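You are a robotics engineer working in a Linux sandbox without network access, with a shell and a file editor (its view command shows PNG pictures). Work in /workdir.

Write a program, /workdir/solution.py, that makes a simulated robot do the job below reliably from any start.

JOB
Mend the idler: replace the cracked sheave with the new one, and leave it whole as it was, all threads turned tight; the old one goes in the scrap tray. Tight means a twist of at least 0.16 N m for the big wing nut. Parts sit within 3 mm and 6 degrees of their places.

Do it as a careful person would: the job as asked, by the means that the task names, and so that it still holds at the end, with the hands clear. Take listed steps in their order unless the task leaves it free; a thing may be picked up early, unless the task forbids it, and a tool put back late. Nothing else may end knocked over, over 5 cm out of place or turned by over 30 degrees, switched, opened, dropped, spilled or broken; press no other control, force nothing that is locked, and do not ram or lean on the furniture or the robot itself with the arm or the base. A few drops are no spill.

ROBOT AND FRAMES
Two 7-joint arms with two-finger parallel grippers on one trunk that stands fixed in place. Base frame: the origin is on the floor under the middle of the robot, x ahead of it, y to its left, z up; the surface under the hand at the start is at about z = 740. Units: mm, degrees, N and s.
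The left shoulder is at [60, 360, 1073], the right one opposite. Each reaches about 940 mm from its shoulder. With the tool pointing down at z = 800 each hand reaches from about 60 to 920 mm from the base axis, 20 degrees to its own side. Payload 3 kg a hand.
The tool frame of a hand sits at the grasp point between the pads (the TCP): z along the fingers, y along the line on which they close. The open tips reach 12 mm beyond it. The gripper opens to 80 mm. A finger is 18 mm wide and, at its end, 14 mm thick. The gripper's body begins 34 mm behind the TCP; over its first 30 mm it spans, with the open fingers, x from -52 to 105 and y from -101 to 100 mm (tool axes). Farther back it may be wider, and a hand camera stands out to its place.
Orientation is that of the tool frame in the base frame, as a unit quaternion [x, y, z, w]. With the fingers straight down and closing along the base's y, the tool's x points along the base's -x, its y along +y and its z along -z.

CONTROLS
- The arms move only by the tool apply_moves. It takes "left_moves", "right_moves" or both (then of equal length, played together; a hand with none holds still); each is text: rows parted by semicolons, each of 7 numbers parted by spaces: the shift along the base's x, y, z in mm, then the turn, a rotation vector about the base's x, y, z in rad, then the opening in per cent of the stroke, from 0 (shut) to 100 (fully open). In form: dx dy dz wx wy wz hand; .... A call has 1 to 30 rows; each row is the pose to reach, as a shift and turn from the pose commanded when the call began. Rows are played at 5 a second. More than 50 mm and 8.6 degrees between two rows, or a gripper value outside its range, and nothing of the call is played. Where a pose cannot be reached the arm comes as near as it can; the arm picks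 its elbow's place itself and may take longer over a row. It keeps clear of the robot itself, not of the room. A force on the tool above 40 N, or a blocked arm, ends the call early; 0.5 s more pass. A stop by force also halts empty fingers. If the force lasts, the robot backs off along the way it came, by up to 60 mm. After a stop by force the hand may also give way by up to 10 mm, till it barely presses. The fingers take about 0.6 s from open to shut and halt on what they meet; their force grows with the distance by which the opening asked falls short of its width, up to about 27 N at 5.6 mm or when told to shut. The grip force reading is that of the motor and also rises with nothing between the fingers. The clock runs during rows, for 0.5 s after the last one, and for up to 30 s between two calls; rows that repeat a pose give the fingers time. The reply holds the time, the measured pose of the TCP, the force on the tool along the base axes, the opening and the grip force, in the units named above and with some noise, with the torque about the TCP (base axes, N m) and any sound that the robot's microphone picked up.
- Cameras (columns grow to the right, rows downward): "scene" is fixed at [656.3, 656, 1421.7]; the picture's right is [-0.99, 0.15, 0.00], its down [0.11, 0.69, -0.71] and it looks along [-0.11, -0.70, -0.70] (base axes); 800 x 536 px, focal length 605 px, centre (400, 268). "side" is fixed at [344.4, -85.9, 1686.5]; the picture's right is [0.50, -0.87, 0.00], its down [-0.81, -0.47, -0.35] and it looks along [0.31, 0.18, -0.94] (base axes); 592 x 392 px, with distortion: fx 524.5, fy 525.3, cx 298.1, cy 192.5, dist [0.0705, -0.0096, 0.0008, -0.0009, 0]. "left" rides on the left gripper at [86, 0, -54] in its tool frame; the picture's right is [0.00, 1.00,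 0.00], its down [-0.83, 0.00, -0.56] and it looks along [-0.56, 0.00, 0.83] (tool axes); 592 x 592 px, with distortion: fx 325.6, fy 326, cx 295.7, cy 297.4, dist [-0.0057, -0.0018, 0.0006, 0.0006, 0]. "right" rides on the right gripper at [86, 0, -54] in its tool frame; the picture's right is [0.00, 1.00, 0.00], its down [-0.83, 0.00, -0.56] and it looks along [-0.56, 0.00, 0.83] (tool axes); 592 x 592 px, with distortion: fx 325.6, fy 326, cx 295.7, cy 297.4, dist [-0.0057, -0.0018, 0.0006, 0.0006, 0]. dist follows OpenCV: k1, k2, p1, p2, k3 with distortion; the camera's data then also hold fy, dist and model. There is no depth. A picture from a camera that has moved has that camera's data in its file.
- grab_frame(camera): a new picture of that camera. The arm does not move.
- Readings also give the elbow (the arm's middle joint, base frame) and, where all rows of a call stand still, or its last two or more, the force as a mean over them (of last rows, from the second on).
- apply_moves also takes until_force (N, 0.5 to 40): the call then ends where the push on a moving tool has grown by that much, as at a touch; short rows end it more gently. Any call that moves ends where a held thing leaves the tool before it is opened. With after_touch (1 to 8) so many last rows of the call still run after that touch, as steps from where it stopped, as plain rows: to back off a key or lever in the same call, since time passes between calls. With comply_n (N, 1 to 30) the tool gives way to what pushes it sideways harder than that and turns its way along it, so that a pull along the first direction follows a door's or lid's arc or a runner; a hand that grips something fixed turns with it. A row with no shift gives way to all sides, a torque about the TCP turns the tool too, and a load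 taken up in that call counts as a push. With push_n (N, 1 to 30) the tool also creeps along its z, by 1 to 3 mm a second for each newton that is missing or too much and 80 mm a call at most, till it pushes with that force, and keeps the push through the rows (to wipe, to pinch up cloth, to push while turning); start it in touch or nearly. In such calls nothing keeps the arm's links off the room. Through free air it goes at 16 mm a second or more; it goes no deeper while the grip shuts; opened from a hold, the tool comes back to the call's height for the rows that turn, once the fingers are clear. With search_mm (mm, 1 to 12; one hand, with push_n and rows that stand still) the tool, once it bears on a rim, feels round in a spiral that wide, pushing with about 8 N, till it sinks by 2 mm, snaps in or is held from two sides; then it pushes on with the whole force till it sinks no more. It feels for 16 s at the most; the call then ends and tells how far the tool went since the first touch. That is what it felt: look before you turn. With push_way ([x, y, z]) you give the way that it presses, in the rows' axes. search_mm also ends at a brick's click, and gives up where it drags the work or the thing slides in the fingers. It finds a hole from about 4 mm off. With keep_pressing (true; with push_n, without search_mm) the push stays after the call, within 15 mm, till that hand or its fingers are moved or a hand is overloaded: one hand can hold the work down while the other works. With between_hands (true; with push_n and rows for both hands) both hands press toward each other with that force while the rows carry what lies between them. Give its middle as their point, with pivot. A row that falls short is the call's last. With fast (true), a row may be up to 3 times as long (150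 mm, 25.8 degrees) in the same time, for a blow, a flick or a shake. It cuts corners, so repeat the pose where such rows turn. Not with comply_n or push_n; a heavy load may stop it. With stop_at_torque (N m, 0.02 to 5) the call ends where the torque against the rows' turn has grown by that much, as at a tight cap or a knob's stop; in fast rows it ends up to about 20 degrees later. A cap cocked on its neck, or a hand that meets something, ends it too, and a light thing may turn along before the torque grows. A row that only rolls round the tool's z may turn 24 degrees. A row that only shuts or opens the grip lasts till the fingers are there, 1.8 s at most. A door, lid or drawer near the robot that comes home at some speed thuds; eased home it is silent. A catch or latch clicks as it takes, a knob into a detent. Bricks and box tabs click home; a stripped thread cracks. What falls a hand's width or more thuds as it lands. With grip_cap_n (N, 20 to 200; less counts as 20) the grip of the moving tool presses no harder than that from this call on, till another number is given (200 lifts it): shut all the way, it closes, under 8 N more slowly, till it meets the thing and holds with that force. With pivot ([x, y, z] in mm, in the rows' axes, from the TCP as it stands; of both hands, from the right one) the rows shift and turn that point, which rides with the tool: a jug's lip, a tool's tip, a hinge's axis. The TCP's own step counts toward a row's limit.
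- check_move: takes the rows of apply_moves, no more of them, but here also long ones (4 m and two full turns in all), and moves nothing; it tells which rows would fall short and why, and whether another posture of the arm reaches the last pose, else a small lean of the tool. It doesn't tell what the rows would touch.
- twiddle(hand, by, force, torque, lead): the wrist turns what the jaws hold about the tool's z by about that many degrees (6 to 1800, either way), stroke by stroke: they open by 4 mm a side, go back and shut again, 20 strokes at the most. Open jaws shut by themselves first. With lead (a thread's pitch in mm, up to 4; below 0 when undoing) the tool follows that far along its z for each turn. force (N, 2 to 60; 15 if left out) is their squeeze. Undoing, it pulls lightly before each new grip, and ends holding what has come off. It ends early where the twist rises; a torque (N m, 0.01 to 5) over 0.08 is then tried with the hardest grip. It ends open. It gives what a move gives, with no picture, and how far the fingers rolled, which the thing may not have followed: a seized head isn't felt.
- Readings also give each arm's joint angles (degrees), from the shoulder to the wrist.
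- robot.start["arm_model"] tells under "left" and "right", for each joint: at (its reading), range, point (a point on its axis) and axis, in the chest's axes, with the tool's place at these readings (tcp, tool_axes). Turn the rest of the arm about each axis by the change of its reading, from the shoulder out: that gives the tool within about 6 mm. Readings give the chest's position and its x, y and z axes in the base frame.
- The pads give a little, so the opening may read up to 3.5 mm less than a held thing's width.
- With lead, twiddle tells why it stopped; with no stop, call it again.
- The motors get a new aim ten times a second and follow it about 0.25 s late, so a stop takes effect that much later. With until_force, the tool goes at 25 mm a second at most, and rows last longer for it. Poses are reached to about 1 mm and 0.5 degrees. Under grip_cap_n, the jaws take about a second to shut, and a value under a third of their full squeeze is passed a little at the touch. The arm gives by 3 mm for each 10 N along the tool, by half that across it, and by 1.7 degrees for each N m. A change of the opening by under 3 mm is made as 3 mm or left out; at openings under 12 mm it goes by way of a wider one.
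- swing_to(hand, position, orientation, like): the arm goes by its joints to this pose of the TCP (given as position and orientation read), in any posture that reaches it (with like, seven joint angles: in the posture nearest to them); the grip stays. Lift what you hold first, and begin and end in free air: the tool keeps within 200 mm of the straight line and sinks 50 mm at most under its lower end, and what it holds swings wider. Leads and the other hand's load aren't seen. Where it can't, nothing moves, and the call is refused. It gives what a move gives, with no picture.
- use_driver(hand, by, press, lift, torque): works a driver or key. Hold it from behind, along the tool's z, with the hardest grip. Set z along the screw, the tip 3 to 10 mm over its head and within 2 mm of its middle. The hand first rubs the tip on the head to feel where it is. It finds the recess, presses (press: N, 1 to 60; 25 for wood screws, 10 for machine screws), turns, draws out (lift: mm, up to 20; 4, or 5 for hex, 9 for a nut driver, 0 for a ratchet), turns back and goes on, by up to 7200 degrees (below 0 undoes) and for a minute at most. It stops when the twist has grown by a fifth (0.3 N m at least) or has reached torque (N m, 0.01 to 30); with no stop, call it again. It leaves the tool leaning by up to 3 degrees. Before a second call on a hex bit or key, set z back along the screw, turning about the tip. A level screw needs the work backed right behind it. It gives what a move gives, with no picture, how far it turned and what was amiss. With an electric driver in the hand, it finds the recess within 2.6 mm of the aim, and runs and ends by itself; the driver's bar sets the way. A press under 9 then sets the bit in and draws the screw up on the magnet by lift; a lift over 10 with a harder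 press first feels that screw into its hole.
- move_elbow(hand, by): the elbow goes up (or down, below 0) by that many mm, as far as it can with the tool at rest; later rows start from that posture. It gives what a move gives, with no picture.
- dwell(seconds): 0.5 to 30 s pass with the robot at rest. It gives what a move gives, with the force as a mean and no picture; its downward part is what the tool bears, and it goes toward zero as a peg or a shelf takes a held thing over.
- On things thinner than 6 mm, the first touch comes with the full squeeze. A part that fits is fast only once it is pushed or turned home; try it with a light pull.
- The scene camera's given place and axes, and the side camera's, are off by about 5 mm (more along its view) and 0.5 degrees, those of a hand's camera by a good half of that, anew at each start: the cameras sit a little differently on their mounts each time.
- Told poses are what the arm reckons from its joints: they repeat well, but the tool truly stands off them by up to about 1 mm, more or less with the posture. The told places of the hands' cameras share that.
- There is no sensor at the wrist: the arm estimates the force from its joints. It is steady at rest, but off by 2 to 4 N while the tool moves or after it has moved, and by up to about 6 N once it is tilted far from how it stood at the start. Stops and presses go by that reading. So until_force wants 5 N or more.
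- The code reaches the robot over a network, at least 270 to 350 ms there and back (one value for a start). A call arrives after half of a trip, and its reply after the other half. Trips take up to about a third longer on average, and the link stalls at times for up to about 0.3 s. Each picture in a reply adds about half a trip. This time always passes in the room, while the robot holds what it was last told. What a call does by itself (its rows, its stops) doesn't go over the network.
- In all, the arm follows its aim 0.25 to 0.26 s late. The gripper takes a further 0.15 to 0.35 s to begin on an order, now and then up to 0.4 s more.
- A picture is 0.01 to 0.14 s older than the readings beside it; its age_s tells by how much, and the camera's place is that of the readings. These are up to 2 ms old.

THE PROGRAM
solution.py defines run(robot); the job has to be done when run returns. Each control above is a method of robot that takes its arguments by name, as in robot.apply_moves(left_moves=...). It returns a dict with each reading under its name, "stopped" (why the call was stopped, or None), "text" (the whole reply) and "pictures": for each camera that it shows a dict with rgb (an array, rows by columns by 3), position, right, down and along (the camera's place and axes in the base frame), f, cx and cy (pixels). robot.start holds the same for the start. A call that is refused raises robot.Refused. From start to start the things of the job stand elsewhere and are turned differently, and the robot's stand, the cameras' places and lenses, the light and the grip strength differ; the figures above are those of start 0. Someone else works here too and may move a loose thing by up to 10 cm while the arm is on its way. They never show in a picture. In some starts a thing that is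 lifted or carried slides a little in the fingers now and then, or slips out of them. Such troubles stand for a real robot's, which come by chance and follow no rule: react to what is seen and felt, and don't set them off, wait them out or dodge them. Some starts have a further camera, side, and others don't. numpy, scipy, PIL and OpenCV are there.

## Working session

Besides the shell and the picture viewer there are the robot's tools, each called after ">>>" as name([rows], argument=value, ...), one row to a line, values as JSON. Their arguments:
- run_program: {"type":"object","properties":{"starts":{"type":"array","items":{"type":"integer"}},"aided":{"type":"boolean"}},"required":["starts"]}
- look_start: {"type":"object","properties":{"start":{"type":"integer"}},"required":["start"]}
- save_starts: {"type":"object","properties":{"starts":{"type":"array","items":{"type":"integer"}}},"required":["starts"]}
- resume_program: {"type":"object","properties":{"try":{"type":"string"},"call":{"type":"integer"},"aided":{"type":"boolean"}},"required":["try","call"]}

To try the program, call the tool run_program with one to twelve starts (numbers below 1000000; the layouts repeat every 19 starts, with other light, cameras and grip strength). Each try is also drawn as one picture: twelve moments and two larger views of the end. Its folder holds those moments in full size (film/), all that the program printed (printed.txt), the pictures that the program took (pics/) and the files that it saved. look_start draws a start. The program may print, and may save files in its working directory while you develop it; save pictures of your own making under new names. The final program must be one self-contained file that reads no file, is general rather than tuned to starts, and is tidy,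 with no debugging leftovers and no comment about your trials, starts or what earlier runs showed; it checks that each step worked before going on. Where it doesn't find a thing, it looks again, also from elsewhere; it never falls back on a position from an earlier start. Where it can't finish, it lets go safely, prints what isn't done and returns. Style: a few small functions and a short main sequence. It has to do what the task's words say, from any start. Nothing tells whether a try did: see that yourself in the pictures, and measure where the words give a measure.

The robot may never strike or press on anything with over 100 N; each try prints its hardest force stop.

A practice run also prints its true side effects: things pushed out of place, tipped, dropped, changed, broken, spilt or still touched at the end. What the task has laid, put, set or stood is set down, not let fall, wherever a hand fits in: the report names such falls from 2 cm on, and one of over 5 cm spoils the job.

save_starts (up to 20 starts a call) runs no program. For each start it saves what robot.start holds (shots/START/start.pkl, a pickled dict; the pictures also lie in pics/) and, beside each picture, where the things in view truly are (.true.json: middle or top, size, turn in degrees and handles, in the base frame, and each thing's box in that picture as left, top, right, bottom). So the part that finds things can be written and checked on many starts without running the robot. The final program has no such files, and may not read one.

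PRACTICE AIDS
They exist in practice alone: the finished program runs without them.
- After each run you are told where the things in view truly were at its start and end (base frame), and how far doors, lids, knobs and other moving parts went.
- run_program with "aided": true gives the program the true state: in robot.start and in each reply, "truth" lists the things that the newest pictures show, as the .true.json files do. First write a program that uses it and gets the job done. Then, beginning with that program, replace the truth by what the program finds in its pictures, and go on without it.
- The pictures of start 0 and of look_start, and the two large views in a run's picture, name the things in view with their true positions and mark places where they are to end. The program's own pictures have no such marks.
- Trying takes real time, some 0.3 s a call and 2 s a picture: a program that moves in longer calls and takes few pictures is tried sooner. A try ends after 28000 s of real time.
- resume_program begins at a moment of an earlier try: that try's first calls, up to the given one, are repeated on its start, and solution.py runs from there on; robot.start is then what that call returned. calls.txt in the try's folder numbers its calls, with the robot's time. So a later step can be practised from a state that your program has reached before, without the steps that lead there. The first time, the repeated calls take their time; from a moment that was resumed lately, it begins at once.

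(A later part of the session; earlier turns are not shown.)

>>> run_program(starts=[1,2,3,6,8,11,13,17], aided=true)

```text
start 1: the program ran to its end; ended at 1071 s after 491 calls; force stops 0; side effects: none; picture: runs/040_start1/film.png
truly, at the start (base frame, mm): idler foot middle [735.0, 60.0, 778.0], turned -25.0 degrees; sheave middle [741.0, -119.0, 759.0], turned -25.0 degrees; idler spacer middle [715.0, 69.0, 787.0], turned -25.0 degrees; yellow cable guard middle [738.0, 58.0, 796.0], turned -25.0 degrees; big wing nut middle [715.0, 69.0, 811.0], turned -25.0 degrees; cracked sheave middle [715.0, 69.0, 773.0], turned -25.0 degrees; scrap tray top [700.0, 305.0, 744.0], turned -90.0 degrees; scrap tray middle [700.0, 305.0, 755.0], turned -90.0 degrees; sheave board middle [777.0, -108.0, 748.0], turned -93.0 degrees; idler leaflet middle [926.0, 211.0, 885.0], turned -89.0 degrees
truly, at the end (base frame, mm): idler foot middle [735.0, 60.0, 778.0], turned -25.0 degrees; sheave middle [714.0, 69.0, 773.0], turned -26.0 degrees; yellow cable guard middle [737.0, 59.0, 796.0], turned -25.0 degrees; big wing nut middle [715.0, 69.0, 811.0], turned 44.0 degrees; cracked sheave middle [699.0, 305.0, 753.0], turned -28.0 degrees; scrap tray top [700.0, 305.0, 744.0], turned -90.0 degrees; scrap tray middle [700.0, 305.0, 755.0], turned -90.0 degrees
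unscrew the wing nut: the wing nut slipped; trying again
take off the wing nut: the wing nut had to be drawn clear first; trying again
take off the wing nut: the wing nut slipped; trying again
take off the wing nut: the wing nut slipped; trying again
scrap the cracked sheave: the cracked sheave slipped; trying again
fit the new sheave: the new sheave is not where it was; trying again
fit the cable guard: the cable guard slipped; trying again
The wing nut bears a twist of 0.63 N m.
The idler is mended.

start 2: the program ran to its end; ended at 929 s after 429 calls; force stops 0; side effects: none; picture: runs/040_start2/film.png
truly, at the start (base frame, mm): idler foot middle [734.0, 134.0, 778.0], turned -47.0 degrees; sheave middle [721.0, -18.0, 757.0], turned 124.0 degrees; idler spacer middle [719.0, 150.0, 787.0], turned -47.0 degrees; yellow cable guard middle [736.0, 132.0, 796.0], turned -47.0 degrees; big wing nut middle [719.0, 150.0, 811.0], turned -47.0 degrees; cracked sheave middle [719.0, 150.0, 773.0], turned -47.0 degrees; scrap tray top [700.0, 355.0, 744.0], turned -90.0 degrees; sheave board middle [766.0, -75.0, 748.0], turned -89.0 degrees; idler leaflet middle [915.0, 119.0, 885.0], turned -90.0 degrees; scrap tray middle [700.0, 355.0, 755.0], turned -90.0 degrees
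truly, at the end (base frame, mm): idler foot middle [734.0, 134.0, 778.0], turned -47.0 degrees; sheave middle [719.0, 150.0, 773.0], turned 72.0 degrees; yellow cable guard middle [736.0, 132.0, 796.0], turned -47.0 degrees; big wing nut middle [719.0, 151.0, 811.0], turned 95.0 degrees; cracked sheave middle [700.0, 355.0, 753.0], turned -47.0 degrees; scrap tray top [700.0, 355.0, 744.0], turned -90.0 degrees; scrap tray middle [700.0, 355.0, 755.0], turned -90.0 degrees
unscrew the wing nut: the wing nut slipped; trying again
unscrew the wing nut: the wing nut slipped; trying again
take off the cable guard: the cable guard slipped; trying again
take off the cable guard: the cable guard had to be drawn clear first; trying again
take off the spacer: the spacer slipped; trying again
scrap the cracked sheave: the cracked sheave slipped; trying again
fit the new sheave: the new sheave slipped; trying again
The wing nut bears a twist of 0.46 N m.
The idler is mended.

start 3: the program ran to its end; ended at 1202 s after 632 calls; force stops 0; side effects: none; picture: runs/040_start3/film.png
truly, at the start (base frame, mm): idler foot middle [718.0, -26.0, 778.0], turned -79.0 degrees; sheave middle [662.0, -172.0, 757.0], turned 131.0 degrees; idler spacer middle [714.0, -5.0, 787.0], turned -79.0 degrees; yellow cable guard middle [718.0, -29.0, 796.0], turned -79.0 degrees; big wing nut middle [714.0, -5.0, 811.0], turned -79.0 degrees; cracked sheave middle [714.0, -5.0, 773.0], turned -79.0 degrees; scrap tray top [700.0, 205.0, 744.0], turned -90.0 degrees; scrap tray middle [700.0, 205.0, 755.0], turned -90.0 degrees; sheave board middle [700.0, -215.0, 748.0], turned -62.0 degrees
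truly, at the end (base frame, mm): idler foot middle [714.0, -27.0, 778.0], turned -82.0 degrees; sheave middle [711.0, -5.0, 773.0], turned -171.0 degrees; yellow cable guard middle [715.0, -30.0, 796.0], turned -82.0 degrees; big wing nut middle [711.0, -5.0, 811.0], turned -96.0 degrees; cracked sheave middle [699.0, 205.0, 753.0], turned -69.0 degrees; scrap tray top [700.0, 205.0, 744.0], turned -90.0 degrees; sheave board middle [700.0, -215.0, 748.0], turned -62.0 degrees; scrap tray middle [700.0, 205.0, 755.0], turned -90.0 degrees
unscrew the wing nut: the wing nut slipped; trying again
take off the wing nut: the wing nut had to be drawn clear first; trying again
take off the wing nut: the wing nut slipped; trying again
fit the new sheave: the new sheave slipped; trying again
fit the new sheave: the new sheave had to be drawn clear first; trying again
fit the new sheave: the new sheave slipped; trying again
fit the new sheave: the new sheave had to be drawn clear first; trying again
fit the new sheave: the new sheave slipped; trying again
fit the new sheave: the new sheave had to be drawn clear first; trying again
fit the new sheave: the right hand fell short; trying again
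fit the new sheave: the right hand fell short; trying again
fit the new sheave: the right hand fell short; trying again
fit the new sheave: the new sheave had to be drawn clear first; trying again
fit the new sheave: the new sheave had to be drawn clear first; trying again
The wing nut bears a twist of 0.42 N m.
The idler is mended.

start 6: the program ran to its end; ended at 797 s after 388 calls; force stops 0; side effects: none; picture: runs/040_start6/film.png
truly, at the start (base frame, mm): idler foot middle [681.0, -16.0, 778.0], turned -119.0 degrees; sheave middle [615.0, -168.0, 749.0], turned -35.0 degrees; idler spacer middle [692.0, 3.0, 787.0], turned -119.0 degrees; yellow cable guard middle [680.0, -18.0, 796.0], turned -119.0 degrees; big wing nut middle [692.0, 3.0, 811.0], turned -119.0 degrees; cracked sheave middle [692.0, 3.0, 773.0], turned -119.0 degrees; scrap tray top [650.0, 255.0, 744.0], turned -90.0 degrees; sheave board middle [704.0, -184.0, 748.0], turned -71.0 degrees; idler leaflet middle [862.0, -9.0, 885.0], turned -88.0 degrees; scrap tray middle [650.0, 255.0, 755.0], turned -90.0 degrees
truly, at the end (base frame, mm): idler foot middle [681.0, -16.0, 778.0], turned -119.0 degrees; sheave middle [692.0, 4.0, 773.0], turned -128.0 degrees; yellow cable guard middle [679.0, -19.0, 796.0], turned -119.0 degrees; big wing nut middle [692.0, 3.0, 811.0], turned -135.0 degrees; cracked sheave middle [649.0, 254.0, 753.0], turned -120.0 degrees; scrap tray top [650.0, 255.0, 744.0], turned -90.0 degrees; scrap tray middle [650.0, 255.0, 755.0], turned -90.0 degrees; duster middle [724.0, 629.0, 760.0], its own corners [[654.0, 543.0, 741.0], [752.0, 586.0, 741.0], [819.0, 748.0, 758.0], [701.0, 562.0, 798.0]], 27% lying open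; sheave board middle [704.0, -184.0, 748.0], turned -71.0 degrees
take off the cable guard: the cable guard slipped; trying again
take off the cable guard: the cable guard slipped; trying again
take off the cable guard: the cable guard slipped; trying again
take off the cable guard: the cable guard slipped; trying again
fit the new sheave: the new sheave slipped; trying again
The wing nut bears a twist of 0.56 N m.
The idler is mended.

start 8: the program ran to its end; ended at 856 s after 408 calls; force stops 0; side effects: none; picture: runs/040_start8/film.png
truly, at the start (base frame, mm): idler foot middle [666.0, 36.0, 778.0], turned -102.0 degrees; sheave middle [713.0, -141.0, 759.0], turned -16.0 degrees; idler spacer middle [670.0, 57.0, 787.0], turned -102.0 degrees; yellow cable guard middle [665.0, 33.0, 796.0], turned -102.0 degrees; big wing nut middle [670.0, 57.0, 811.0], turned -102.0 degrees; cracked sheave middle [670.0, 57.0, 773.0], turned -102.0 degrees; scrap tray top [700.0, 305.0, 744.0], turned -90.0 degrees; scrap tray middle [700.0, 305.0, 755.0], turned -90.0 degrees; sheave board middle [669.0, -127.0, 748.0], turned -79.0 degrees
truly, at the end (base frame, mm): idler foot middle [666.0, 36.0, 778.0], turned -101.0 degrees; sheave middle [670.0, 58.0, 773.0], turned 34.0 degrees; yellow cable guard middle [666.0, 33.0, 796.0], turned -101.0 degrees; big wing nut middle [670.0, 58.0, 811.0], turned 42.0 degrees; cracked sheave middle [699.0, 305.0, 753.0], turned -107.0 degrees; scrap tray top [700.0, 305.0, 744.0], turned -90.0 degrees; scrap tray middle [700.0, 305.0, 755.0], turned -90.0 degrees
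take off the cable guard: the cable guard slipped; trying again
take off the cable guard: the cable guard slipped; trying again
take off the spacer: the spacer slipped; trying again
take off the spacer: the spacer slipped; trying again
fit the new sheave: the new sheave slipped; trying again
fit the new sheave: the new sheave had to be drawn clear first; trying again
The wing nut bears a twist of 0.61 N m.
The idler is mended.

start 11: the program ran to its end; ended at 921 s after 439 calls; force stops 0; side effects: none; picture: runs/040_start11/film.png
truly, at the start (base frame, mm): idler foot middle [591.0, -40.0, 778.0], turned -128.0 degrees; sheave middle [663.0, -181.0, 749.0], turned 63.0 degrees; yellow cable guard middle [589.0, -43.0, 796.0], turned -128.0 degrees; big wing nut middle [605.0, -23.0, 811.0], turned -128.0 degrees; cracked sheave middle [605.0, -23.0, 773.0], turned -128.0 degrees; scrap tray top [700.0, 205.0, 744.0], turned -90.0 degrees; scrap tray middle [700.0, 205.0, 755.0], turned -90.0 degrees; sheave board middle [705.0, -260.0, 748.0], turned -88.0 degrees; duster middle [774.0, 579.0, 760.0], its own corners [[704.0, 493.0, 741.0], [802.0, 536.0, 741.0], [869.0, 698.0, 758.0], [751.0, 512.0, 798.0]], 27% lying open
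truly, at the end (base frame, mm): idler foot middle [591.0, -40.0, 778.0], turned -128.0 degrees; sheave middle [604.0, -23.0, 773.0], turned 81.0 degrees; yellow cable guard middle [589.0, -42.0, 796.0], turned -128.0 degrees; big wing nut middle [604.0, -22.0, 811.0], turned -95.0 degrees; cracked sheave middle [700.0, 205.0, 753.0], turned -129.0 degrees; scrap tray top [700.0, 205.0, 744.0], turned -90.0 degrees; sheave board middle [708.0, -260.0, 748.0], turned -90.0 degrees; scrap tray middle [700.0, 205.0, 755.0], turned -90.0 degrees; duster middle [774.0, 579.0, 760.0], its own corners [[704.0, 493.0, 741.0], [802.0, 536.0, 741.0], [869.0, 698.0, 758.0], [751.0, 512.0, 798.0]], 27% lying open
scrap the cracked sheave: the cracked sheave slipped; trying again
fit the new sheave: the new sheave slipped; trying again
fit the spacer: the spacer slipped; trying again
fit the spacer: the spacer slipped; trying again
fit the cable guard: the cable guard slipped; trying again
The wing nut bears a twist of 0.63 N m.
The idler is mended.

start 13: the program ran to its end; ended at 999 s after 470 calls; force stops 0; side effects: none; picture: runs/040_start13/film.png
truly, at the start (base frame, mm): idler foot middle [704.0, -6.0, 778.0], turned -117.0 degrees; sheave middle [667.0, -231.0, 759.0], turned -51.0 degrees; idler spacer middle [714.0, 13.0, 787.0], turned -117.0 degrees; yellow cable guard middle [702.0, -9.0, 796.0], turned -117.0 degrees; big wing nut middle [714.0, 13.0, 811.0], turned -117.0 degrees; cracked sheave middle [714.0, 13.0, 773.0], turned -117.0 degrees; scrap tray top [650.0, 255.0, 744.0], turned -90.0 degrees; scrap tray middle [650.0, 255.0, 755.0], turned -90.0 degrees; sheave board middle [709.0, -209.0, 748.0], turned -128.0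 degrees; idler leaflet middle [865.0, 98.0, 885.0], turned -89.0 degrees
truly, at the end (base frame, mm): idler foot middle [703.0, -6.0, 778.0], turned -117.0 degrees; sheave middle [713.0, 13.0, 773.0], turned -50.0 degrees; yellow cable guard middle [702.0, -9.0, 796.0], turned -117.0 degrees; big wing nut middle [713.0, 13.0, 811.0], turned -89.0 degrees; cracked sheave middle [649.0, 254.0, 753.0], turned -117.0 degrees; scrap tray top [650.0, 255.0, 744.0], turned -90.0 degrees; scrap tray middle [650.0, 255.0, 755.0], turned -90.0 degrees; duster middle [724.0, 629.0, 760.0], its own corners [[654.0, 543.0, 741.0], [752.0, 586.0, 741.0], [819.0, 748.0, 758.0], [701.0, 562.0, 798.0]], 27% lying open; sheave board middle [709.0, -210.0, 748.0], turned -128.0 degrees
unscrew the wing nut: the wing nut slipped; trying again
take off the wing nut: the wing nut slipped; trying again
take off the cable guard: the cable guard slipped; trying again
take off the cable guard: the cable guard had to be drawn clear first; trying again
take off the cable guard: the cable guard slipped; trying again
take off the cable guard: the cable guard is not where it was; trying again
take off the cable guard: the cable guard slipped; trying again
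take off the cable guard: the cable guard had to be drawn clear first; trying again
fit the new sheave: the new sheave does not go on to the stud; trying again
The wing nut bears a twist of 0.78 N m.
The idler is mended.

start 17: the program ran to its end; ended at 848 s after 387 calls; force stops 0; side effects: none; picture: runs/040_start17/film.png
truly, at the start (base frame, mm): idler foot middle [622.0, -26.0, 778.0], turned -83.0 degrees; sheave middle [760.0, -219.0, 759.0], turned -16.0 degrees; yellow cable guard middle [622.0, -29.0, 796.0], turned -83.0 degrees; big wing nut middle [619.0, -4.0, 811.0], turned -83.0 degrees; cracked sheave middle [619.0, -4.0, 773.0], turned -83.0 degrees; scrap tray top [700.0, 255.0, 744.0], turned -90.0 degrees; sheave board middle [712.0, -201.0, 748.0], turned -92.0 degrees; scrap tray middle [700.0, 255.0, 755.0], turned -90.0 degrees; idler leaflet middle [922.0, 108.0, 885.0], turned -92.0 degrees
truly, at the end (base frame, mm): idler foot middle [622.0, -25.0, 778.0], turned -83.0 degrees; sheave middle [619.0, -3.0, 773.0], turned -36.0 degrees; yellow cable guard middle [623.0, -28.0, 796.0], turned -83.0 degrees; big wing nut middle [619.0, -4.0, 811.0], turned 89.0 degrees; cracked sheave middle [700.0, 254.0, 753.0], turned -77.0 degrees; scrap tray top [700.0, 255.0, 744.0], turned -90.0 degrees; scrap tray middle [700.0, 255.0, 755.0], turned -90.0 degrees; sheave board middle [712.0, -201.0, 748.0], turned -92.0 degrees
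take off the cable guard: the cable guard slipped; trying again
take off the cable guard: the cable guard slipped; trying again
scrap the cracked sheave: the cracked sheave slipped; trying again
fit the spacer: the spacer slipped; trying again
The wing nut bears a twist of 0.62 N m.
The idler is mended.
```

```bash
cd /workdir; ls; ls runs | tail -20; wc -l dev/p*.py; grep -v '^  go\|^  pic' runs/040_start3/log.txt | cut -c1-220 | head -150
```

```text
base.py
dev
pics
runs
sheet.py
shots
solution.py
start0
v
036_start0
036_start12
037_start1
037_start10
037_start13
037_start16
037_start18
037_start4
037_start5
037_start7
038_start13
039_start1
040_start1
040_start11
040_start13
040_start17
040_start2
040_start3
040_start6
040_start8
  373 dev/p1_vision.py
  145 dev/p2_motion.py
  269 dev/p3_bench.py
  401 dev/p4_task.py
 1188 total
== find the tray and the idler
  hint scrap tray 0.72 [695.4 202.0 740.0 y90.0 t0.0,0.0]
find scrap tray 0.85 [703.1 201.8 733.6 y89.9 t0.0,0.0] err [ 3.1  -3.2  -6.41] tyaw -90.0 ttilt 0 
  hint idler 0.46 [708.7 -3.6 740.0 y-75.0 t0.0,0.0]
find idler 0.60 [710.7 -2.3 740.1 y-79.1 t0.0,0.0] err [-3.09  2.09  0.13] tyaw -79.0 ttilt 0 
== set up the left camera
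calibrate left 0.61 [717.6 -7.9 734.1 y-79.2 t0.0,0.0]
aligned [np.float64(0.61), np.float64(0.61), np.float64(0.6), np.float64(0.59)] [713.7 -4.7 740.0 y-79.2 t0.0,0.0] err [-0.21 -0.35  0.  ] tyaw -79.0 ttilt 0
correction left [ 3.16 -0.16 -7.3 ] [-0.1  -0.01  0.01]
== set up the right camera
calibrate right 0.57 [710.4 -2.3 740.6 y-79.1 t0.0,0.0]
aligned [np.float64(0.57), np.float64(0.61), np.float64(0.55), np.float64(0.56)] [712.7 -4.1 740.0 y-79.3 t0.0,0.0] err [-1.21  0.28  0.  ] tyaw -79.0 ttilt 0
correction right [-2.36  1.5   1.35] [-0.01  0.13  0.12]
== unscrew the wing nut
find idler 0.59 [713.0 -4.1 739.4 y-79.2 t0.0,0.0] err [-0.82  0.32 -0.62] tyaw -79.0 ttilt 0 
idler 0.59 [712.9 -4.1 740.0 y-79.2 t0.0,0.0] err [-1.01  0.27  0.  ] tyaw -79.0 ttilt 0
on stud wing nut 0.55 [0.1 -0.1 60.8 y0.0 t0.3,-0.5]
idler 0.53 [712.9 -4.4 740.0 y-79.3 t0.0,0.0] err [-1.05  0.01  0.  ] tyaw -79.0 ttilt 0
easiest [562.0 -22.0 754.5 y-0.0 t0.0,0.0] intrusion -6.5
set down wing nut [562.0 -22.0 754.5 y-0.0 t0.0,0.0]
DROP at row 4
SETBACK the wing nut slipped
== unscrew the wing nut
find wing nut 0.57 [661.4 -20.3 739.5 y119.9 t1.1,-0.9] err [-0.4   0.57 -0.55] tyaw 120.0 ttilt 0 
== take off the wing nut
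find idler 0.67 [712.7 -3.9 739.5 y-79.0 t0.0,0.0] err [-0.11  0.52 -0.49] tyaw -79.0 ttilt 0 
idler 0.67 [712.6 -3.9 740.0 y-79.0 t0.0,0.0] err [-0.25  0.46  0.  ] tyaw -79.0 ttilt 0
on stud wing nut 0.16 [-0.0 -0.1 64.2 y175.3 t-0.4,0.3]
find wing nut 0.58 [661.1 -20.2 740.4 y119.8 t0.9,-0.5] err [-0.68  0.72  0.4 ] tyaw 120.0 ttilt 0 
easiest [661.1 -20.2 754.5 y-35.2 t0.0,0.0] intrusion 11.2
grip wing nut [661.1 -20.2 754.5 y-35.2 t0.0,0.0] False
easiest [661.1 -20.2 774.3 y59.8 t-0.0,0.0] intrusion -1.2
drag wing nut [661.1 -20.2 774.3 y59.8 t-0.0,0.0] shift [-56.38 -20.52   0.  ]
SETBACK the wing nut had to be drawn clear first
== take off the wing nut
find wing nut 0.57 [605.6 -40.7 739.8 y-60.1 t0.8,-0.2] err [-1.25  0.27 -0.2 ] tyaw 120.0 ttilt 0 
easiest [605.6 -40.7 754.5 y-35.1 t0.0,0.0] intrusion -6.5
grip wing nut [605.6 -40.7 754.5 y-35.1 t0.0,0.0] True
pick wing nut 0.53 [605.6 -40.6 740.0 y-60.4 t0.0,0.0] err [-1.39  0.43  0.  ] tyaw 120.0 ttilt 0
easiest [572.0 30.0 754.5 y0.0 t0.0,0.0] intrusion -6.5
set down wing nut [572.0 30.0 754.5 y0.0 t0.0,0.0]
DROP at row 4
SETBACK the wing nut slipped
== take off the wing nut
find wing nut 0.54 [571.2 32.3 740.3 y154.7 t1.0,0.3] err [ 0.4  -0.66  0.27] tyaw 155.0 ttilt 0 
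easiest [571.2 32.3 754.5 y-0.3 t0.0,0.0] intrusion -6.5
grip wing nut [571.2 32.3 754.5 y-0.3 t0.0,0.0] True
pick wing nut 0.49 [571.8 32.6 740.0 y154.8 t0.0,0.0] err [ 0.83 -0.38  0.  ] tyaw 155.0 ttilt 0
easiest [564.0 -52.0 754.5 y0.0 t-0.0,0.0] intrusion -6.5
set down wing nut [564.0 -52.0 754.5 y0.0 t-0.0,0.0]
== take off the cable guard
find idler 0.67 [712.6 -3.9 739.3 y-79.0 t0.0,0.0] err [-0.16  0.46 -0.72] tyaw -79.0 ttilt 0 
idler 0.66 [712.4 -4.1 740.0 y-79.0 t0.0,0.0] err [-0.37  0.35  0.  ] tyaw -79.0 ttilt 0
on stud cable guard 0.77 [-0.1 0.2 51.6 y0.1 t0.3,0.2]
easiest [717.4 -28.5 804.5 y101.1 t0.2,-0.2] intrusion -11.5
grip cable guard [717.4 -28.5 804.5 y101.1 t0.2,-0.2] True
pick cable guard 0.70 [712.7 -3.3 791.6 y-79.1 t0.2,-0.2] err [-0.54  1.09 -0.53] tyaw -79.0 ttilt 1
easiest [578.0 44.0 753.0 y101.0 t-0.0,0.0] intrusion -5.0
set down cable guard [578.0 44.0 753.0 y101.0 t-0.0,0.0]
== take off the spacer
find idler 0.71 [712.7 -4.0 739.5 y-79.0 t0.0,0.0] err [-0.12  0.45 -0.54] tyaw -79.0 ttilt 0 
idler 0.70 [712.5 -4.0 740.0 y-79.0 t0.0,0.0] err [-0.29  0.38  0.  ] tyaw -79.0 ttilt 0
on stud spacer 0.62 [-0.0 -0.0 41.9 y0.0 t-1.0,-0.7]
easiest [712.3 -3.8 795.9 y-10.0 t-0.9,0.8] intrusion -2.4
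grip spacer [712.3 -3.8 795.9 y-10.0 t-0.9,0.8] True
pick spacer 0.62 [712.4 -4.4 781.9 y-79.0 t-0.9,0.8] err [-0.63  0.68 -0.1 ] tyaw -79.0 ttilt 0
easiest [562.0 -138.0 754.0 y0.0 t-0.0,0.0] intrusion -6.0
set down spacer [562.0 -138.0 754.0 y0.0 t-0.0,0.0]
== scrap the cracked sheave
find scrap tray 0.85 [699.5 205.0 739.5 y90.0 t0.0,0.0] err [-0.54 -0.05 -0.53] tyaw -90.0 ttilt 0 
find idler 0.68 [713.7 -4.7 739.5 y-79.1 t0.0,0.0] err [-0.14 -0.26 -0.45] tyaw -79.0 ttilt 0 
idler 0.68 [713.5 -4.6 740.0 y-79.0 t0.0,0.0] err [-0.29 -0.23  0.  ] tyaw -79.0 ttilt 0
on stud cracked sheave 0.70 [0.1 0.3 23.5 y-0.0 t0.1,-0.8]
easiest [713.6 -4.7 784.5 y-10.0 t-0.8,-0.2] intrusion -2.2
grip cracked sheave [713.6 -4.7 784.5 y-10.0 t-0.8,-0.2] True
pick cracked sheave 0.67 [713.7 -4.5 763.5 y-79.0 t-0.8,-0.2] err [ 0.59 -0.52 -0.46] tyaw -79.0 ttilt 0
tray 0.83
easiest [699.4 204.8 765.0 y-0.0 t-0.0,0.0] intrusion -3.0
set down cracked sheave [699.4 204.8 765.0 y-0.0 t-0.0,0.0]
== scrap the cracked sheave
find scrap tray 0.85 [699.5 204.9 739.6 y89.9 t0.0,0.0] err [-0.45 -0.12 -0.38] tyaw -90.0 ttilt 0 
find cracked sheave 0.88 [699.1 204.9 744.1 y-0.0 t-0.6,1.0] err [0.02 0.05 0.13] tyaw -69.0 ttilt 0 
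== fit the new sheave
  hint new sheave 0.58 [664.9 -168.0 740.0 y-0.0 t0.0,0.0]
find new sheave 0.94 [662.5 -174.0 748.7 y-1.8 t-9.4,16.9] err [-0.98  0.62  0.18] tyaw 131.0 ttilt 20 
easiest [659.1 -167.9 768.2 y0.1 t-9.4,16.9] intrusion -4.4
grip new sheave [659.1 -167.9 768.2 y0.1 t-9.4,16.9] True
pick new sheave 0.89 [662.8 -174.1 748.4 y-1.8 t-9.4,16.9] err [-0.71  0.51 -0.07] tyaw 131.0 ttilt 20
easiest [713.5 -4.6 785.0 y-20.0 t0.0,0.0] intrusion -2.8
idler 0.59 [712.4 -4.3 740.0 y-79.7 t0.0,0.0] err [-1.62  0.06  0.  ] tyaw -79.0 ttilt 0
in hand new sheave 0.68 [0.0 0.1 -20.6 y-1.8 t-0.5,-0.1] | free 0.69 [-0.2 0.1 -20.4 y-1.8 t-0.4,-0.1] | was [-0.0 -0.0 -21.0 y-1.8 t0.0,0.0] err [-0.48 -0.35  0.24] tyaw 109.0 ttilt 0
DROP at row 1
SETBACK the new sheave slipped
== fit the new sheave
find idler 0.73 [712.9 -3.9 739.1 y-79.0 t0.0,0.0] err [-0.93  0.46 -0.89] tyaw -79.0 ttilt 0 
idler 0.67 [712.6 -4.2 740.0 y-79.1 t0.0,0.0] err [-1.19  0.23  0.  ] tyaw -79.0 ttilt 0
on stud new sheave 0.07 [0.0 0.1 24.3 y-0.0 t-0.4,0.5]
find new sheave 0.79 [790.6 -42.8 739.6 y-0.0 t-0.6,0.0] err [-0.47  0.15 -0.45] tyaw -58.0 ttilt 180 
easiest [790.6 -42.8 761.0 y40.0 t0.0,0.0] intrusion 1.8
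grip new sheave [790.6 -42.8 761.0 y40.0 t0.0,0.0] False
easiest [790.6 -42.8 769.3 y-0.0 t0.0,-0.0] intrusion -0.1
drag new sheave [790.6 -42.8 769.3 y-0.0 t0.0,-0.0] shift [-20.52 -56.38   0.  ]
SETBACK the new sheave had to be drawn clear first
== fit the new sheave
find new sheave 0.85 [790.9 -90.2 739.9 y0.0 t-0.3,-0.3] err [-0.16  0.75 -0.11] tyaw -80.0 ttilt 180 
easiest [790.9 -90.2 761.0 y10.0 t0.0,0.0] intrusion -11.4
grip new sheave [790.9 -90.2 761.0 y10.0 t0.0,0.0] True
pick new sheave 0.84 [790.8 -90.3 740.0 y-0.0 t0.0,0.0] err [-0.23  0.74  0.  ] tyaw -80.0 ttilt 180
easiest [712.6 -4.2 785.0 y-20.0 t0.0,0.0] intrusion -2.8
DROP at row 2
SETBACK the new sheave slipped
== fit the new sheave
find idler 0.69 [710.8 -4.9 739.3 y-82.1 t0.0,0.0] err [-0.15  0.28 -0.73] tyaw -82.0 ttilt 0 
idler 0.66 [710.6 -5.1 740.0 y-82.1 t0.0,0.0] err [-0.35  0.09  0.  ] tyaw -82.0 ttilt 0
on stud new sheave 0.02 [-0.1 0.0 24.2 y-0.0 t-0.4,0.0]
find new sheave 0.90 [764.9 -8.6 751.6 y0.4 t24.9,3.2] err [-0.36  0.91 -0.21] tyaw -116.0 ttilt 154 
easiest None True
grip new sheave [773.7 -7.4 769.9 y0.0 t24.9,3.2] False
easiest [768.6 -8.1 789.7 y0.4 t0.0,0.0] intrusion -10.5
drag new sheave [768.6 -8.1 789.7 y0.4 t0.0,0.0] shift [-30.   -51.96   0.  ]
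SETBACK the new sheave had to be drawn clear first
== fit the new sheave
find new sheave 0.76 [751.1 -55.7 758.1 y-0.0 t-0.4,-0.2] err [-0.94  0.26  0.14] tyaw -121.0 ttilt 180 
easiest [751.0 -55.8 779.1 y-0.0 t-0.4,-0.2] intrusion -6.7
grip new sheave [751.0 -55.8 779.1 y-0.0 t-0.4,-0.2] True
pick new sheave 0.79 [751.3 -55.8 758.1 y-0.1 t-0.4,-0.2] err [-0.75  0.16  0.14] tyaw -121.0 ttilt 180
easiest [710.6 -5.1 785.0 y-20.0 t0.0,0.0] intrusion -2.8
idler 0.55 [710.4 -5.4 740.0 y-82.8 t0.0,0.0] err [-0.87 -0.23  0.  ] tyaw -82.0 ttilt 0
in hand new sheave 0.66 [0.2 0.0 -20.9 y-0.0 t-0.2,-0.1] | free 0.66 [0.2 0.0 -20.9 y-0.0 t-0.3,-0.1] | was [0.0 0.0 -21.0 y-0.0 t-0.0,-0.0] err [-0.81 -0.43 -0.26] tyaw -141.0 ttilt 180
DROP at row 0
SETBACK the new sheave slipped
== fit the new sheave
find idler 0.76 [710.7 -5.1 739.4 y-82.1 t0.0,0.0] err [-0.23  0.12 -0.62] tyaw -82.0 ttilt 0 
idler 0.73 [710.5 -5.2 740.0 y-82.1 t0.0,0.0] err [-0.48  0.02  0.  ] tyaw -82.0 ttilt 0
on stud new sheave 0.05 [-0.1 0.1 23.9 y-0.0 t-0.4,0.1]
find new sheave 0.84 [791.2 -24.8 739.9 y0.0 t-0.4,0.1] err [-0.82  0.2  -0.06] tyaw -81.0 ttilt 0 
easiest None True
grip new sheave [791.2 -24.8 761.0 y-40.0 t0.0,0.0] False
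easiest None True
easiest [786.1 -28.0 769.3 y15.0 t0.0,0.0] intrusion -0.1
drag new sheave [786.1 -28.0 769.3 y15.0 t0.0,0.0] shift [ 20.52 -56.38   0.  ]
SETBACK the new sheave had to be drawn clear first
== fit the new sheave
find new sheave 0.89 [813.1 -79.4 740.1 y0.0 t-0.2,-0.2] err [-0.91  0.53  0.1 ] tyaw -81.0 ttilt 0 
easiest None True
grip new sheave [813.1 -79.4 761.0 y10.0 t0.0,0.0] False
easiest [813.1 -79.4 769.3 y15.0 t0.0,0.0] intrusion -6.3
drag new sheave [813.1 -79.4 769.3 y15.0 t0.0,0.0] shift [-30.   -51.96   0.  ]
SETBACK the right hand fell short
== fit the new sheave
```

```bash
cd /workdir; cat dev/p3_bench.py
```

```text
# ---------------------------------------------------------------- the bench

def cells_of(points):
    """The rows and the columns of GRID under points."""
    return tuple(np.clip(np.int32((points[..., :2] - GRID[0, 0]) / CELL), 0, np.array(GRID.shape[:2]) - 1).T)


def clearance(cells):
    """For each cell of GRID, the distance to the nearest of these cells."""
    return cv2.distanceTransform(np.uint8(~cells), cv2.DIST_L2, 5) * CELL


class Bench:
    """What is known of the table: where it is bare, where the leaflet stands and where the parts are."""

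    def __init__(self, robot):
        self.robot, self.arms = robot, (Arm(robot, 'left'), Arm(robot, 'right'))
        self.busy = None
        self.bare = np.zeros(GRID.shape[:2], bool)
        self.area = self.leaflet = None
        self.poses = {}
        self.stack = [OLD, SPACER, GUARD, NUT]  # what is on the stud
        self.fallen = set()  # the parts that fell and have not been set down since
        self.tries = 0  # the grips tried since a part was last moved
        self.drags = []  # where each drag began, and its way

    @property
    def stud(self):
        return self.poses[FOOT][:3, 3]

    def middle(self, part):
        return apply(self.poses[part], part.middle)

    def in_tray(self, part):
        return (abs(apply(inv(self.poses[TRAY]), self.middle(part))) < (62, 52, 35)).all()

    def could_lie_at(self, point):
        """Whether a loose part could show at a point: over the table, and not in or under a piece of the idler."""
        local = apply(inv(self.poses[FOOT]), point)
        tops = {FOOT: 19, **{part: part.seat + part.edges[:, 0, 2].max() for part in self.stack}}
        buried = any(local[2] < top and (part.edges[:, 0, :2].min(0) + 2 < local[:2]).all()
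                     and (local[:2] < part.edges[:, 0, :2].max(0) - 2).all() for part, top in tops.items())
        return self.area[cells_of(point)] and not buried

    def edges(self, part):
        return assembly([p for p in self.stack if p not in (SPACER, NUT)]) if part is FOOT else part.edges

    def take(self, arm):
        """Make this the working arm, with the other one out of its way."""
        if self.busy not in (None, arm):
            self.busy.withdraw()
        self.busy = arm
        return arm

    def arm_for(self, *points):
        """The arm that reaches all the points best, or else the one nearest to the first."""
        arm = min(self.arms, key=lambda arm: arm.distance(points).max())
        if arm.distance(points).max() > REACH:
            arm = min(self.arms, key=lambda arm: arm.distance(points[0]))
        return self.take(arm)

    def look(self, arm):
        view = arm.look()
        tint, shown = view.plan(view.tint, 0)
        self.bare[shown] = (norm(tint, axis=2) < 0.11)[shown]
        return view

    def look_at(self, arm, point, yaw=0, aside=0, height=CLEAR):
        """A picture of a point from nearly straight above."""
        pose = arm.within_reach(frame((*point[:2], height), yaw) @ frame((25, aside, 0)))
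        while intrusion(pose, 80, self.leaflet) > -12:
            pose = frame((-5, 0, 0)) @ pose
        arm.travel(pose)
        return self.look(arm)

    def survey(self, x=560, y=230):
        """Pictures of the whole table; the first ones also map it."""
        views, bare = [], np.zeros_like(self.bare)
        for arm in sorted(self.arms, key=lambda arm: arm is not self.busy):
            self.take(arm).travel(frame((x, y * arm.sign, 1040)), 80)
            views.append(self.look(arm))
            bare |= self.bare & views[-1].plan(views[-1].light, 0)[1]
        self.bare |= bare
        if self.area is None:
            self.area = cv2.morphologyEx(np.uint8(~bare), cv2.MORPH_OPEN, np.ones((51, 101))) == 0
            back = np.array([GRID[column, k][-1] for k, column in enumerate(self.area.T)
                             if k % 5 == 0 and (column & bare[:, k]).any()])
            self.leaflet = np.array([(x + 0.45 * h, y, TABLE + h) for x, y in back[back[:, 0] > 750]
                                     for h in range(0, 290, 10)])
        return views

    def footprint(self, part):
        """The cells of GRID under a part."""
        hull = cv2.convexHull(np.int32(np.column_stack(cells_of(part.points(self.poses[part]))[::-1])))
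        return cv2.fillConvexPoly(np.zeros(self.bare.shape, np.uint8), hull, 1) > 0

    def clutter(self, part):
        """The cells of GRID taken by anything other than this part."""
        taken = ~self.bare & (clearance(self.footprint(part)) > 16)
        return np.any([taken] + [self.footprint(other) for other in self.poses if other is not part], axis=0)

    def obstacles(self, part, near):
        """Points on everything that the hand has to miss when it handles a part near a place."""
        ground = np.dstack([GRID, TABLE + np.where(self.clutter(part), 10, -4)])[::2, ::2][self.area[::2, ::2]]
        posts = [(x + dx, dy, z) for x, top in ((0, 76), (50, 66)) for z in range(top, 18, -6)
                 for dx, dy in circle(5)[::4] if x or part not in self.stack]
        idler = np.vstack([posts, assembly([other for other in self.stack if other is not part])[:, 0]])
        others = [other.points(pose) for other, pose in self.poses.items() if other is not part]
        points = np.vstack([ground, apply(self.poses[FOOT], idler), self.leaflet, *others])
        return points[norm(points - near, axis=1) < 260]

    def room(self, part):
        """For each cell of GRID, how far it is from other things and from the table's edge."""
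        return clearance(cv2.medianBlur(np.uint8(self.clutter(part) | ~self.area), 3) > 0)

    def free_spot(self, part, arms, wanted, near):
        """A bare place that these arms reach, with as much as it can of the room wanted, and near a point."""
        room = self.room(part)
        usable = (room > 45) & (norm(GRID - self.middle(FOOT)[:2], axis=2) > 155)
        usable &= GRID[..., 0] < self.leaflet[:, 0].min() - 100
        for arm in arms:
            usable &= arm.distance(GRID) < REACH - 10
        if not usable.any():
            raise Stuck('there is no free place on the table')
        worth = np.minimum(room, wanted) - 0.15 * norm(GRID - near[:2], axis=2)
        return np.r_[GRID[usable][worth[usable].argmax()], TABLE]


# ---------------------------------------------------------------- finding things

SURE = {FOOT: 0.42, TRAY: 0.6, OLD: 0.52, NEW: 0.52, SPACER: 0.52, GUARD: 0.55, NUT: 0.37}  # scores in a search
AS_EXPECTED = 0.26  # the score that confirms a thing where it should be


def hints(bench, part):
    """Places to look for a part: where it was, then what overviews from several places show."""
    if part in bench.poses:
        yield bench.middle(part)
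    for x, y in ((560, 230), (640, 130), (500, 330)):
        seen = [guesses(view, part, bench.edges(part), point, (0,))[0]
                for view in bench.survey(x, y) for point in view.sightings(part, bench.area)[:6]]
        if part in (NUT, SPACER):  # too small to know by shape from afar, so what lies by itself comes first
            seen = [(score + bench.bare[cells_of(apply(pose, part.middle)[:2] + circle(35))].mean() / 2, pose)
                    for score, pose in seen]
        tried = []
        for score, pose in ranked(seen):
            if score > 0 and len(tried) < 3 and all(norm(apply(pose, part.middle) - old) > 40 for old in tried):
                tried.append(apply(pose, part.middle))
                log('  hint', part.name, '%.2f' % score, show(pose))  #DBG
                yield tried[-1]


def best_match(bench, views, part, points, levels, leaning=False):
    """The score and the pose of the best match for a part near one of the points."""
    results = recognise(views, part, bench.edges(part), points, levels, leaning)
    log('find', part.name, '%.2f' % ranked(results)[0][0], show(ranked(results)[0][1]), truth_of(part, ranked(results)[0][1]), 'leaning' * leaning)  #DBG
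    return ranked((score, pose) for score, pose in results
                  if part in (FOOT, TRAY) or bench.could_lie_at(apply(pose, part.middle)))[0]


def find(bench, part, *goal):
    """Find a part by two close pictures, taken by the arm that suits it and its goal. Returns the pictures."""
    big = part in (FOOT, TRAY)
    for hint in hints(bench, part):
        arm = bench.arm_for(hint, *goal)
        views = [bench.look_at(arm, hint, aside=side, height=890) for side in (-40, 40)]
        near = bench.area & (norm(GRID - hint[:2], axis=2) < 130)
        points = [hint] + views[0].sightings(part, near)[:1 if big else 3 if part.size > 30 else 6]
        score, pose = best_match(bench, views, part, points, (-5, 0, 5) if big else (0, 16))
        if not big and score < SURE[part] + (0 if part is NUT else 0.2):  # it may lean on something
            score, pose = ranked([(score, pose), best_match(bench, views, part, points, (0, 17, 42, 58), True)])[0]
        if score > SURE[part]:
            bench.poses[part] = part.settled(pose)
            return views
    raise Stuck('the %s cannot be found' % part.name)


def place_idler(bench, views):
    """Measure the foot, which stands flat on the table, and with it all that is fitted."""
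    start = frame((*bench.stud[:2], TABLE), yaw_of(bench.poses[FOOT]))
    score, pose = fit(views, bench.edges(FOOT), start, (3, 3, 0, 0, 0, 3))
    log('idler', '%.2f' % score, show(pose), truth_of(FOOT, pose))  #DBG
    if score < AS_EXPECTED:
        raise Setback('the idler is not where it was')
    for part in bench.stack:
        if part in bench.poses:
            bench.poses[part] = pose @ inv(bench.poses[FOOT]) @ bench.poses[part]
    bench.poses[FOOT] = pose


def align(views, yaws, edges, pose):
    """Correct the camera in views from several yaws; returns the score and the pose of the thing they show.

    The camera's offset turns with the hand, so the thing seems to circle its true place.
    """
    seen = [fit([view], edges, view.slide(edges, pose, 22)[1], (4, 4, 2, 0, 0, 2), reaches=(10, 6, 4, 2))[1]
            for view in views]
    slope = np.vstack([np.c_[np.eye(3, 2), -frame(yaw=yaw)[:3, :3]] for yaw in yaws])
    x, y, *offset = np.linalg.lstsq(slope, np.ravel([pose[:3, 3] - (0, 0, TABLE) for pose in seen]), rcond=None)[0]
    for view, yaw in zip(views, yaws):
        view.pose = frame(apply(frame(yaw=yaw), offset)) @ view.pose
    return fit(views, edges, frame((x, y, TABLE), yaw_of(pose)), (3, 3, 0, 0, 0, 3),
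               camera_play=(2.5, 2.5, 5, 0.2, 0.2, 0.2), reaches=(9, 6, 4, 2.5, 1.5, 1.5))


def calibrate(bench, arm):
    """Learn how the arm's camera truly sits by viewing the idler from all round."""
    view = bench.look_at(bench.take(arm), bench.stud, height=900)
    near = bench.area & (norm(GRID - bench.stud[:2], axis=2) < 130)
    edges, points = bench.edges(FOOT), [bench.middle(FOOT)] + view.sightings(FOOT, near)[:1]
    tries = ranked(guess for point in points for guess in guesses(view, FOOT, edges, point, (-5, 0, 5)))[:8]
    score, pose = ranked(fit([view], edges, pose, (5, 5, 5, 0, 0, 5), reaches=(10, 6, 4, 2)) for _, pose in tries)[0]
    log('calibrate', arm.side, '%.2f' % score, show(pose))  #DBG
    if score > SURE[FOOT]:
        yaws = arm.sign * np.array([0, 70, -50, -110])
        views = [view] + [bench.look_at(arm, pose[:3, 3], yaw) for yaw in yaws[1:]]
        score, pose = align(views, yaws, edges, pose)
        log('aligned', [round(view.score(edges, pose), 2) for view in views], show(pose), truth_of(FOOT, pose))  #DBG
    if score <= SURE[FOOT]:
        find(bench, FOOT)
        raise Setback('the idler is not where it was')
    bench.poses[FOOT], arm.correction = pose, inv(view.told) @ view.pose
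    log('correction', arm.side, arm.correction[:3, 3], Rotation.from_matrix(arm.correction[:3, :3]).as_rotvec(degrees=True))  #DBG
    return True


def on_stud(bench, views, part):
    """The score and the pose of a part on the stud, at whatever height."""
    play, results = (0.5, 0.5, 1, 2, 2, 5 if part.period else 0), []
    for z in np.arange(part.seat, 70, 2):
        poses = [bench.poses[FOOT] @ frame((0, 0, z), yaw) for yaw in range(0, part.period or 1, 6)]
        pose = max(poses, key=lambda pose: sum(view.slide(part.edges, pose, 0.5)[0] for view in views))
        score, pose = fit(views, part.edges, pose, play, reaches=(4, 2.5, 1.5))
        results.append((score if z == part.seat or part is NUT else score - 0.2, pose))
    return ranked(results)[0]


def locate(bench, part, *goal):
    """Find a part, on the stud or loose, and make the arm that suits it the working one."""
    if part in bench.stack or part in bench.poses and norm((bench.middle(part) - bench.stud)[:2]) < 60:
        views = find(bench, FOOT, *goal)
        place_idler(bench, views)
        score, pose = on_stud(bench, views, part)
        log('on stud', part.name, '%.2f' % score, show(inv(bench.poses[FOOT]) @ pose))  #DBG
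        if score > AS_EXPECTED:
            bench.poses[part] = pose
            bench.stack += [] if part in bench.stack else [part]
            return
        bench.poses.setdefault(part, pose)
        bench.stack = [other for other in bench.stack if other is not part]
    find(bench, part, *goal)


def check_load(arm, view):
    """Measure anew how the carried part lies in the hand, as it may have slid."""
    part, spin = arm.load, 3 if arm.load.period else 0
    score, pose = fit([view], part.edges, arm.pose @ arm.held, (1, 0.5, 0.3, 0.7, 0.7, spin))
    slid = ranked(view.slide(part.edges, arm.pose @ frame((0, 0, z), pitch=pitch) @ arm.held, 6)
                  for z in range(-10, 5, 2) for pitch in range(-30, 31, 10))[:4]
    other = ranked(fit([view], part.edges, guess, (3, 3, 3, 6, 6, spin)) for _, guess in slid)[0]
    log('in hand', part.name, '%.2f' % score, show(inv(arm.pose) @ pose), '| free %.2f' % other[0], show(inv(arm.pose) @ other[1]), '| was', show(arm.held), truth_of(part, pose))  #DBG
    if other[0] > score + 0.05:
        score, pose = other
    if score > AS_EXPECTED:
        arm.held = inv(arm.pose) @ pose
    if score <= AS_EXPECTED or tilt_of(arm.held) > 12:
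        raise Setback('the %s has turned in the fingers' % part.name)
```

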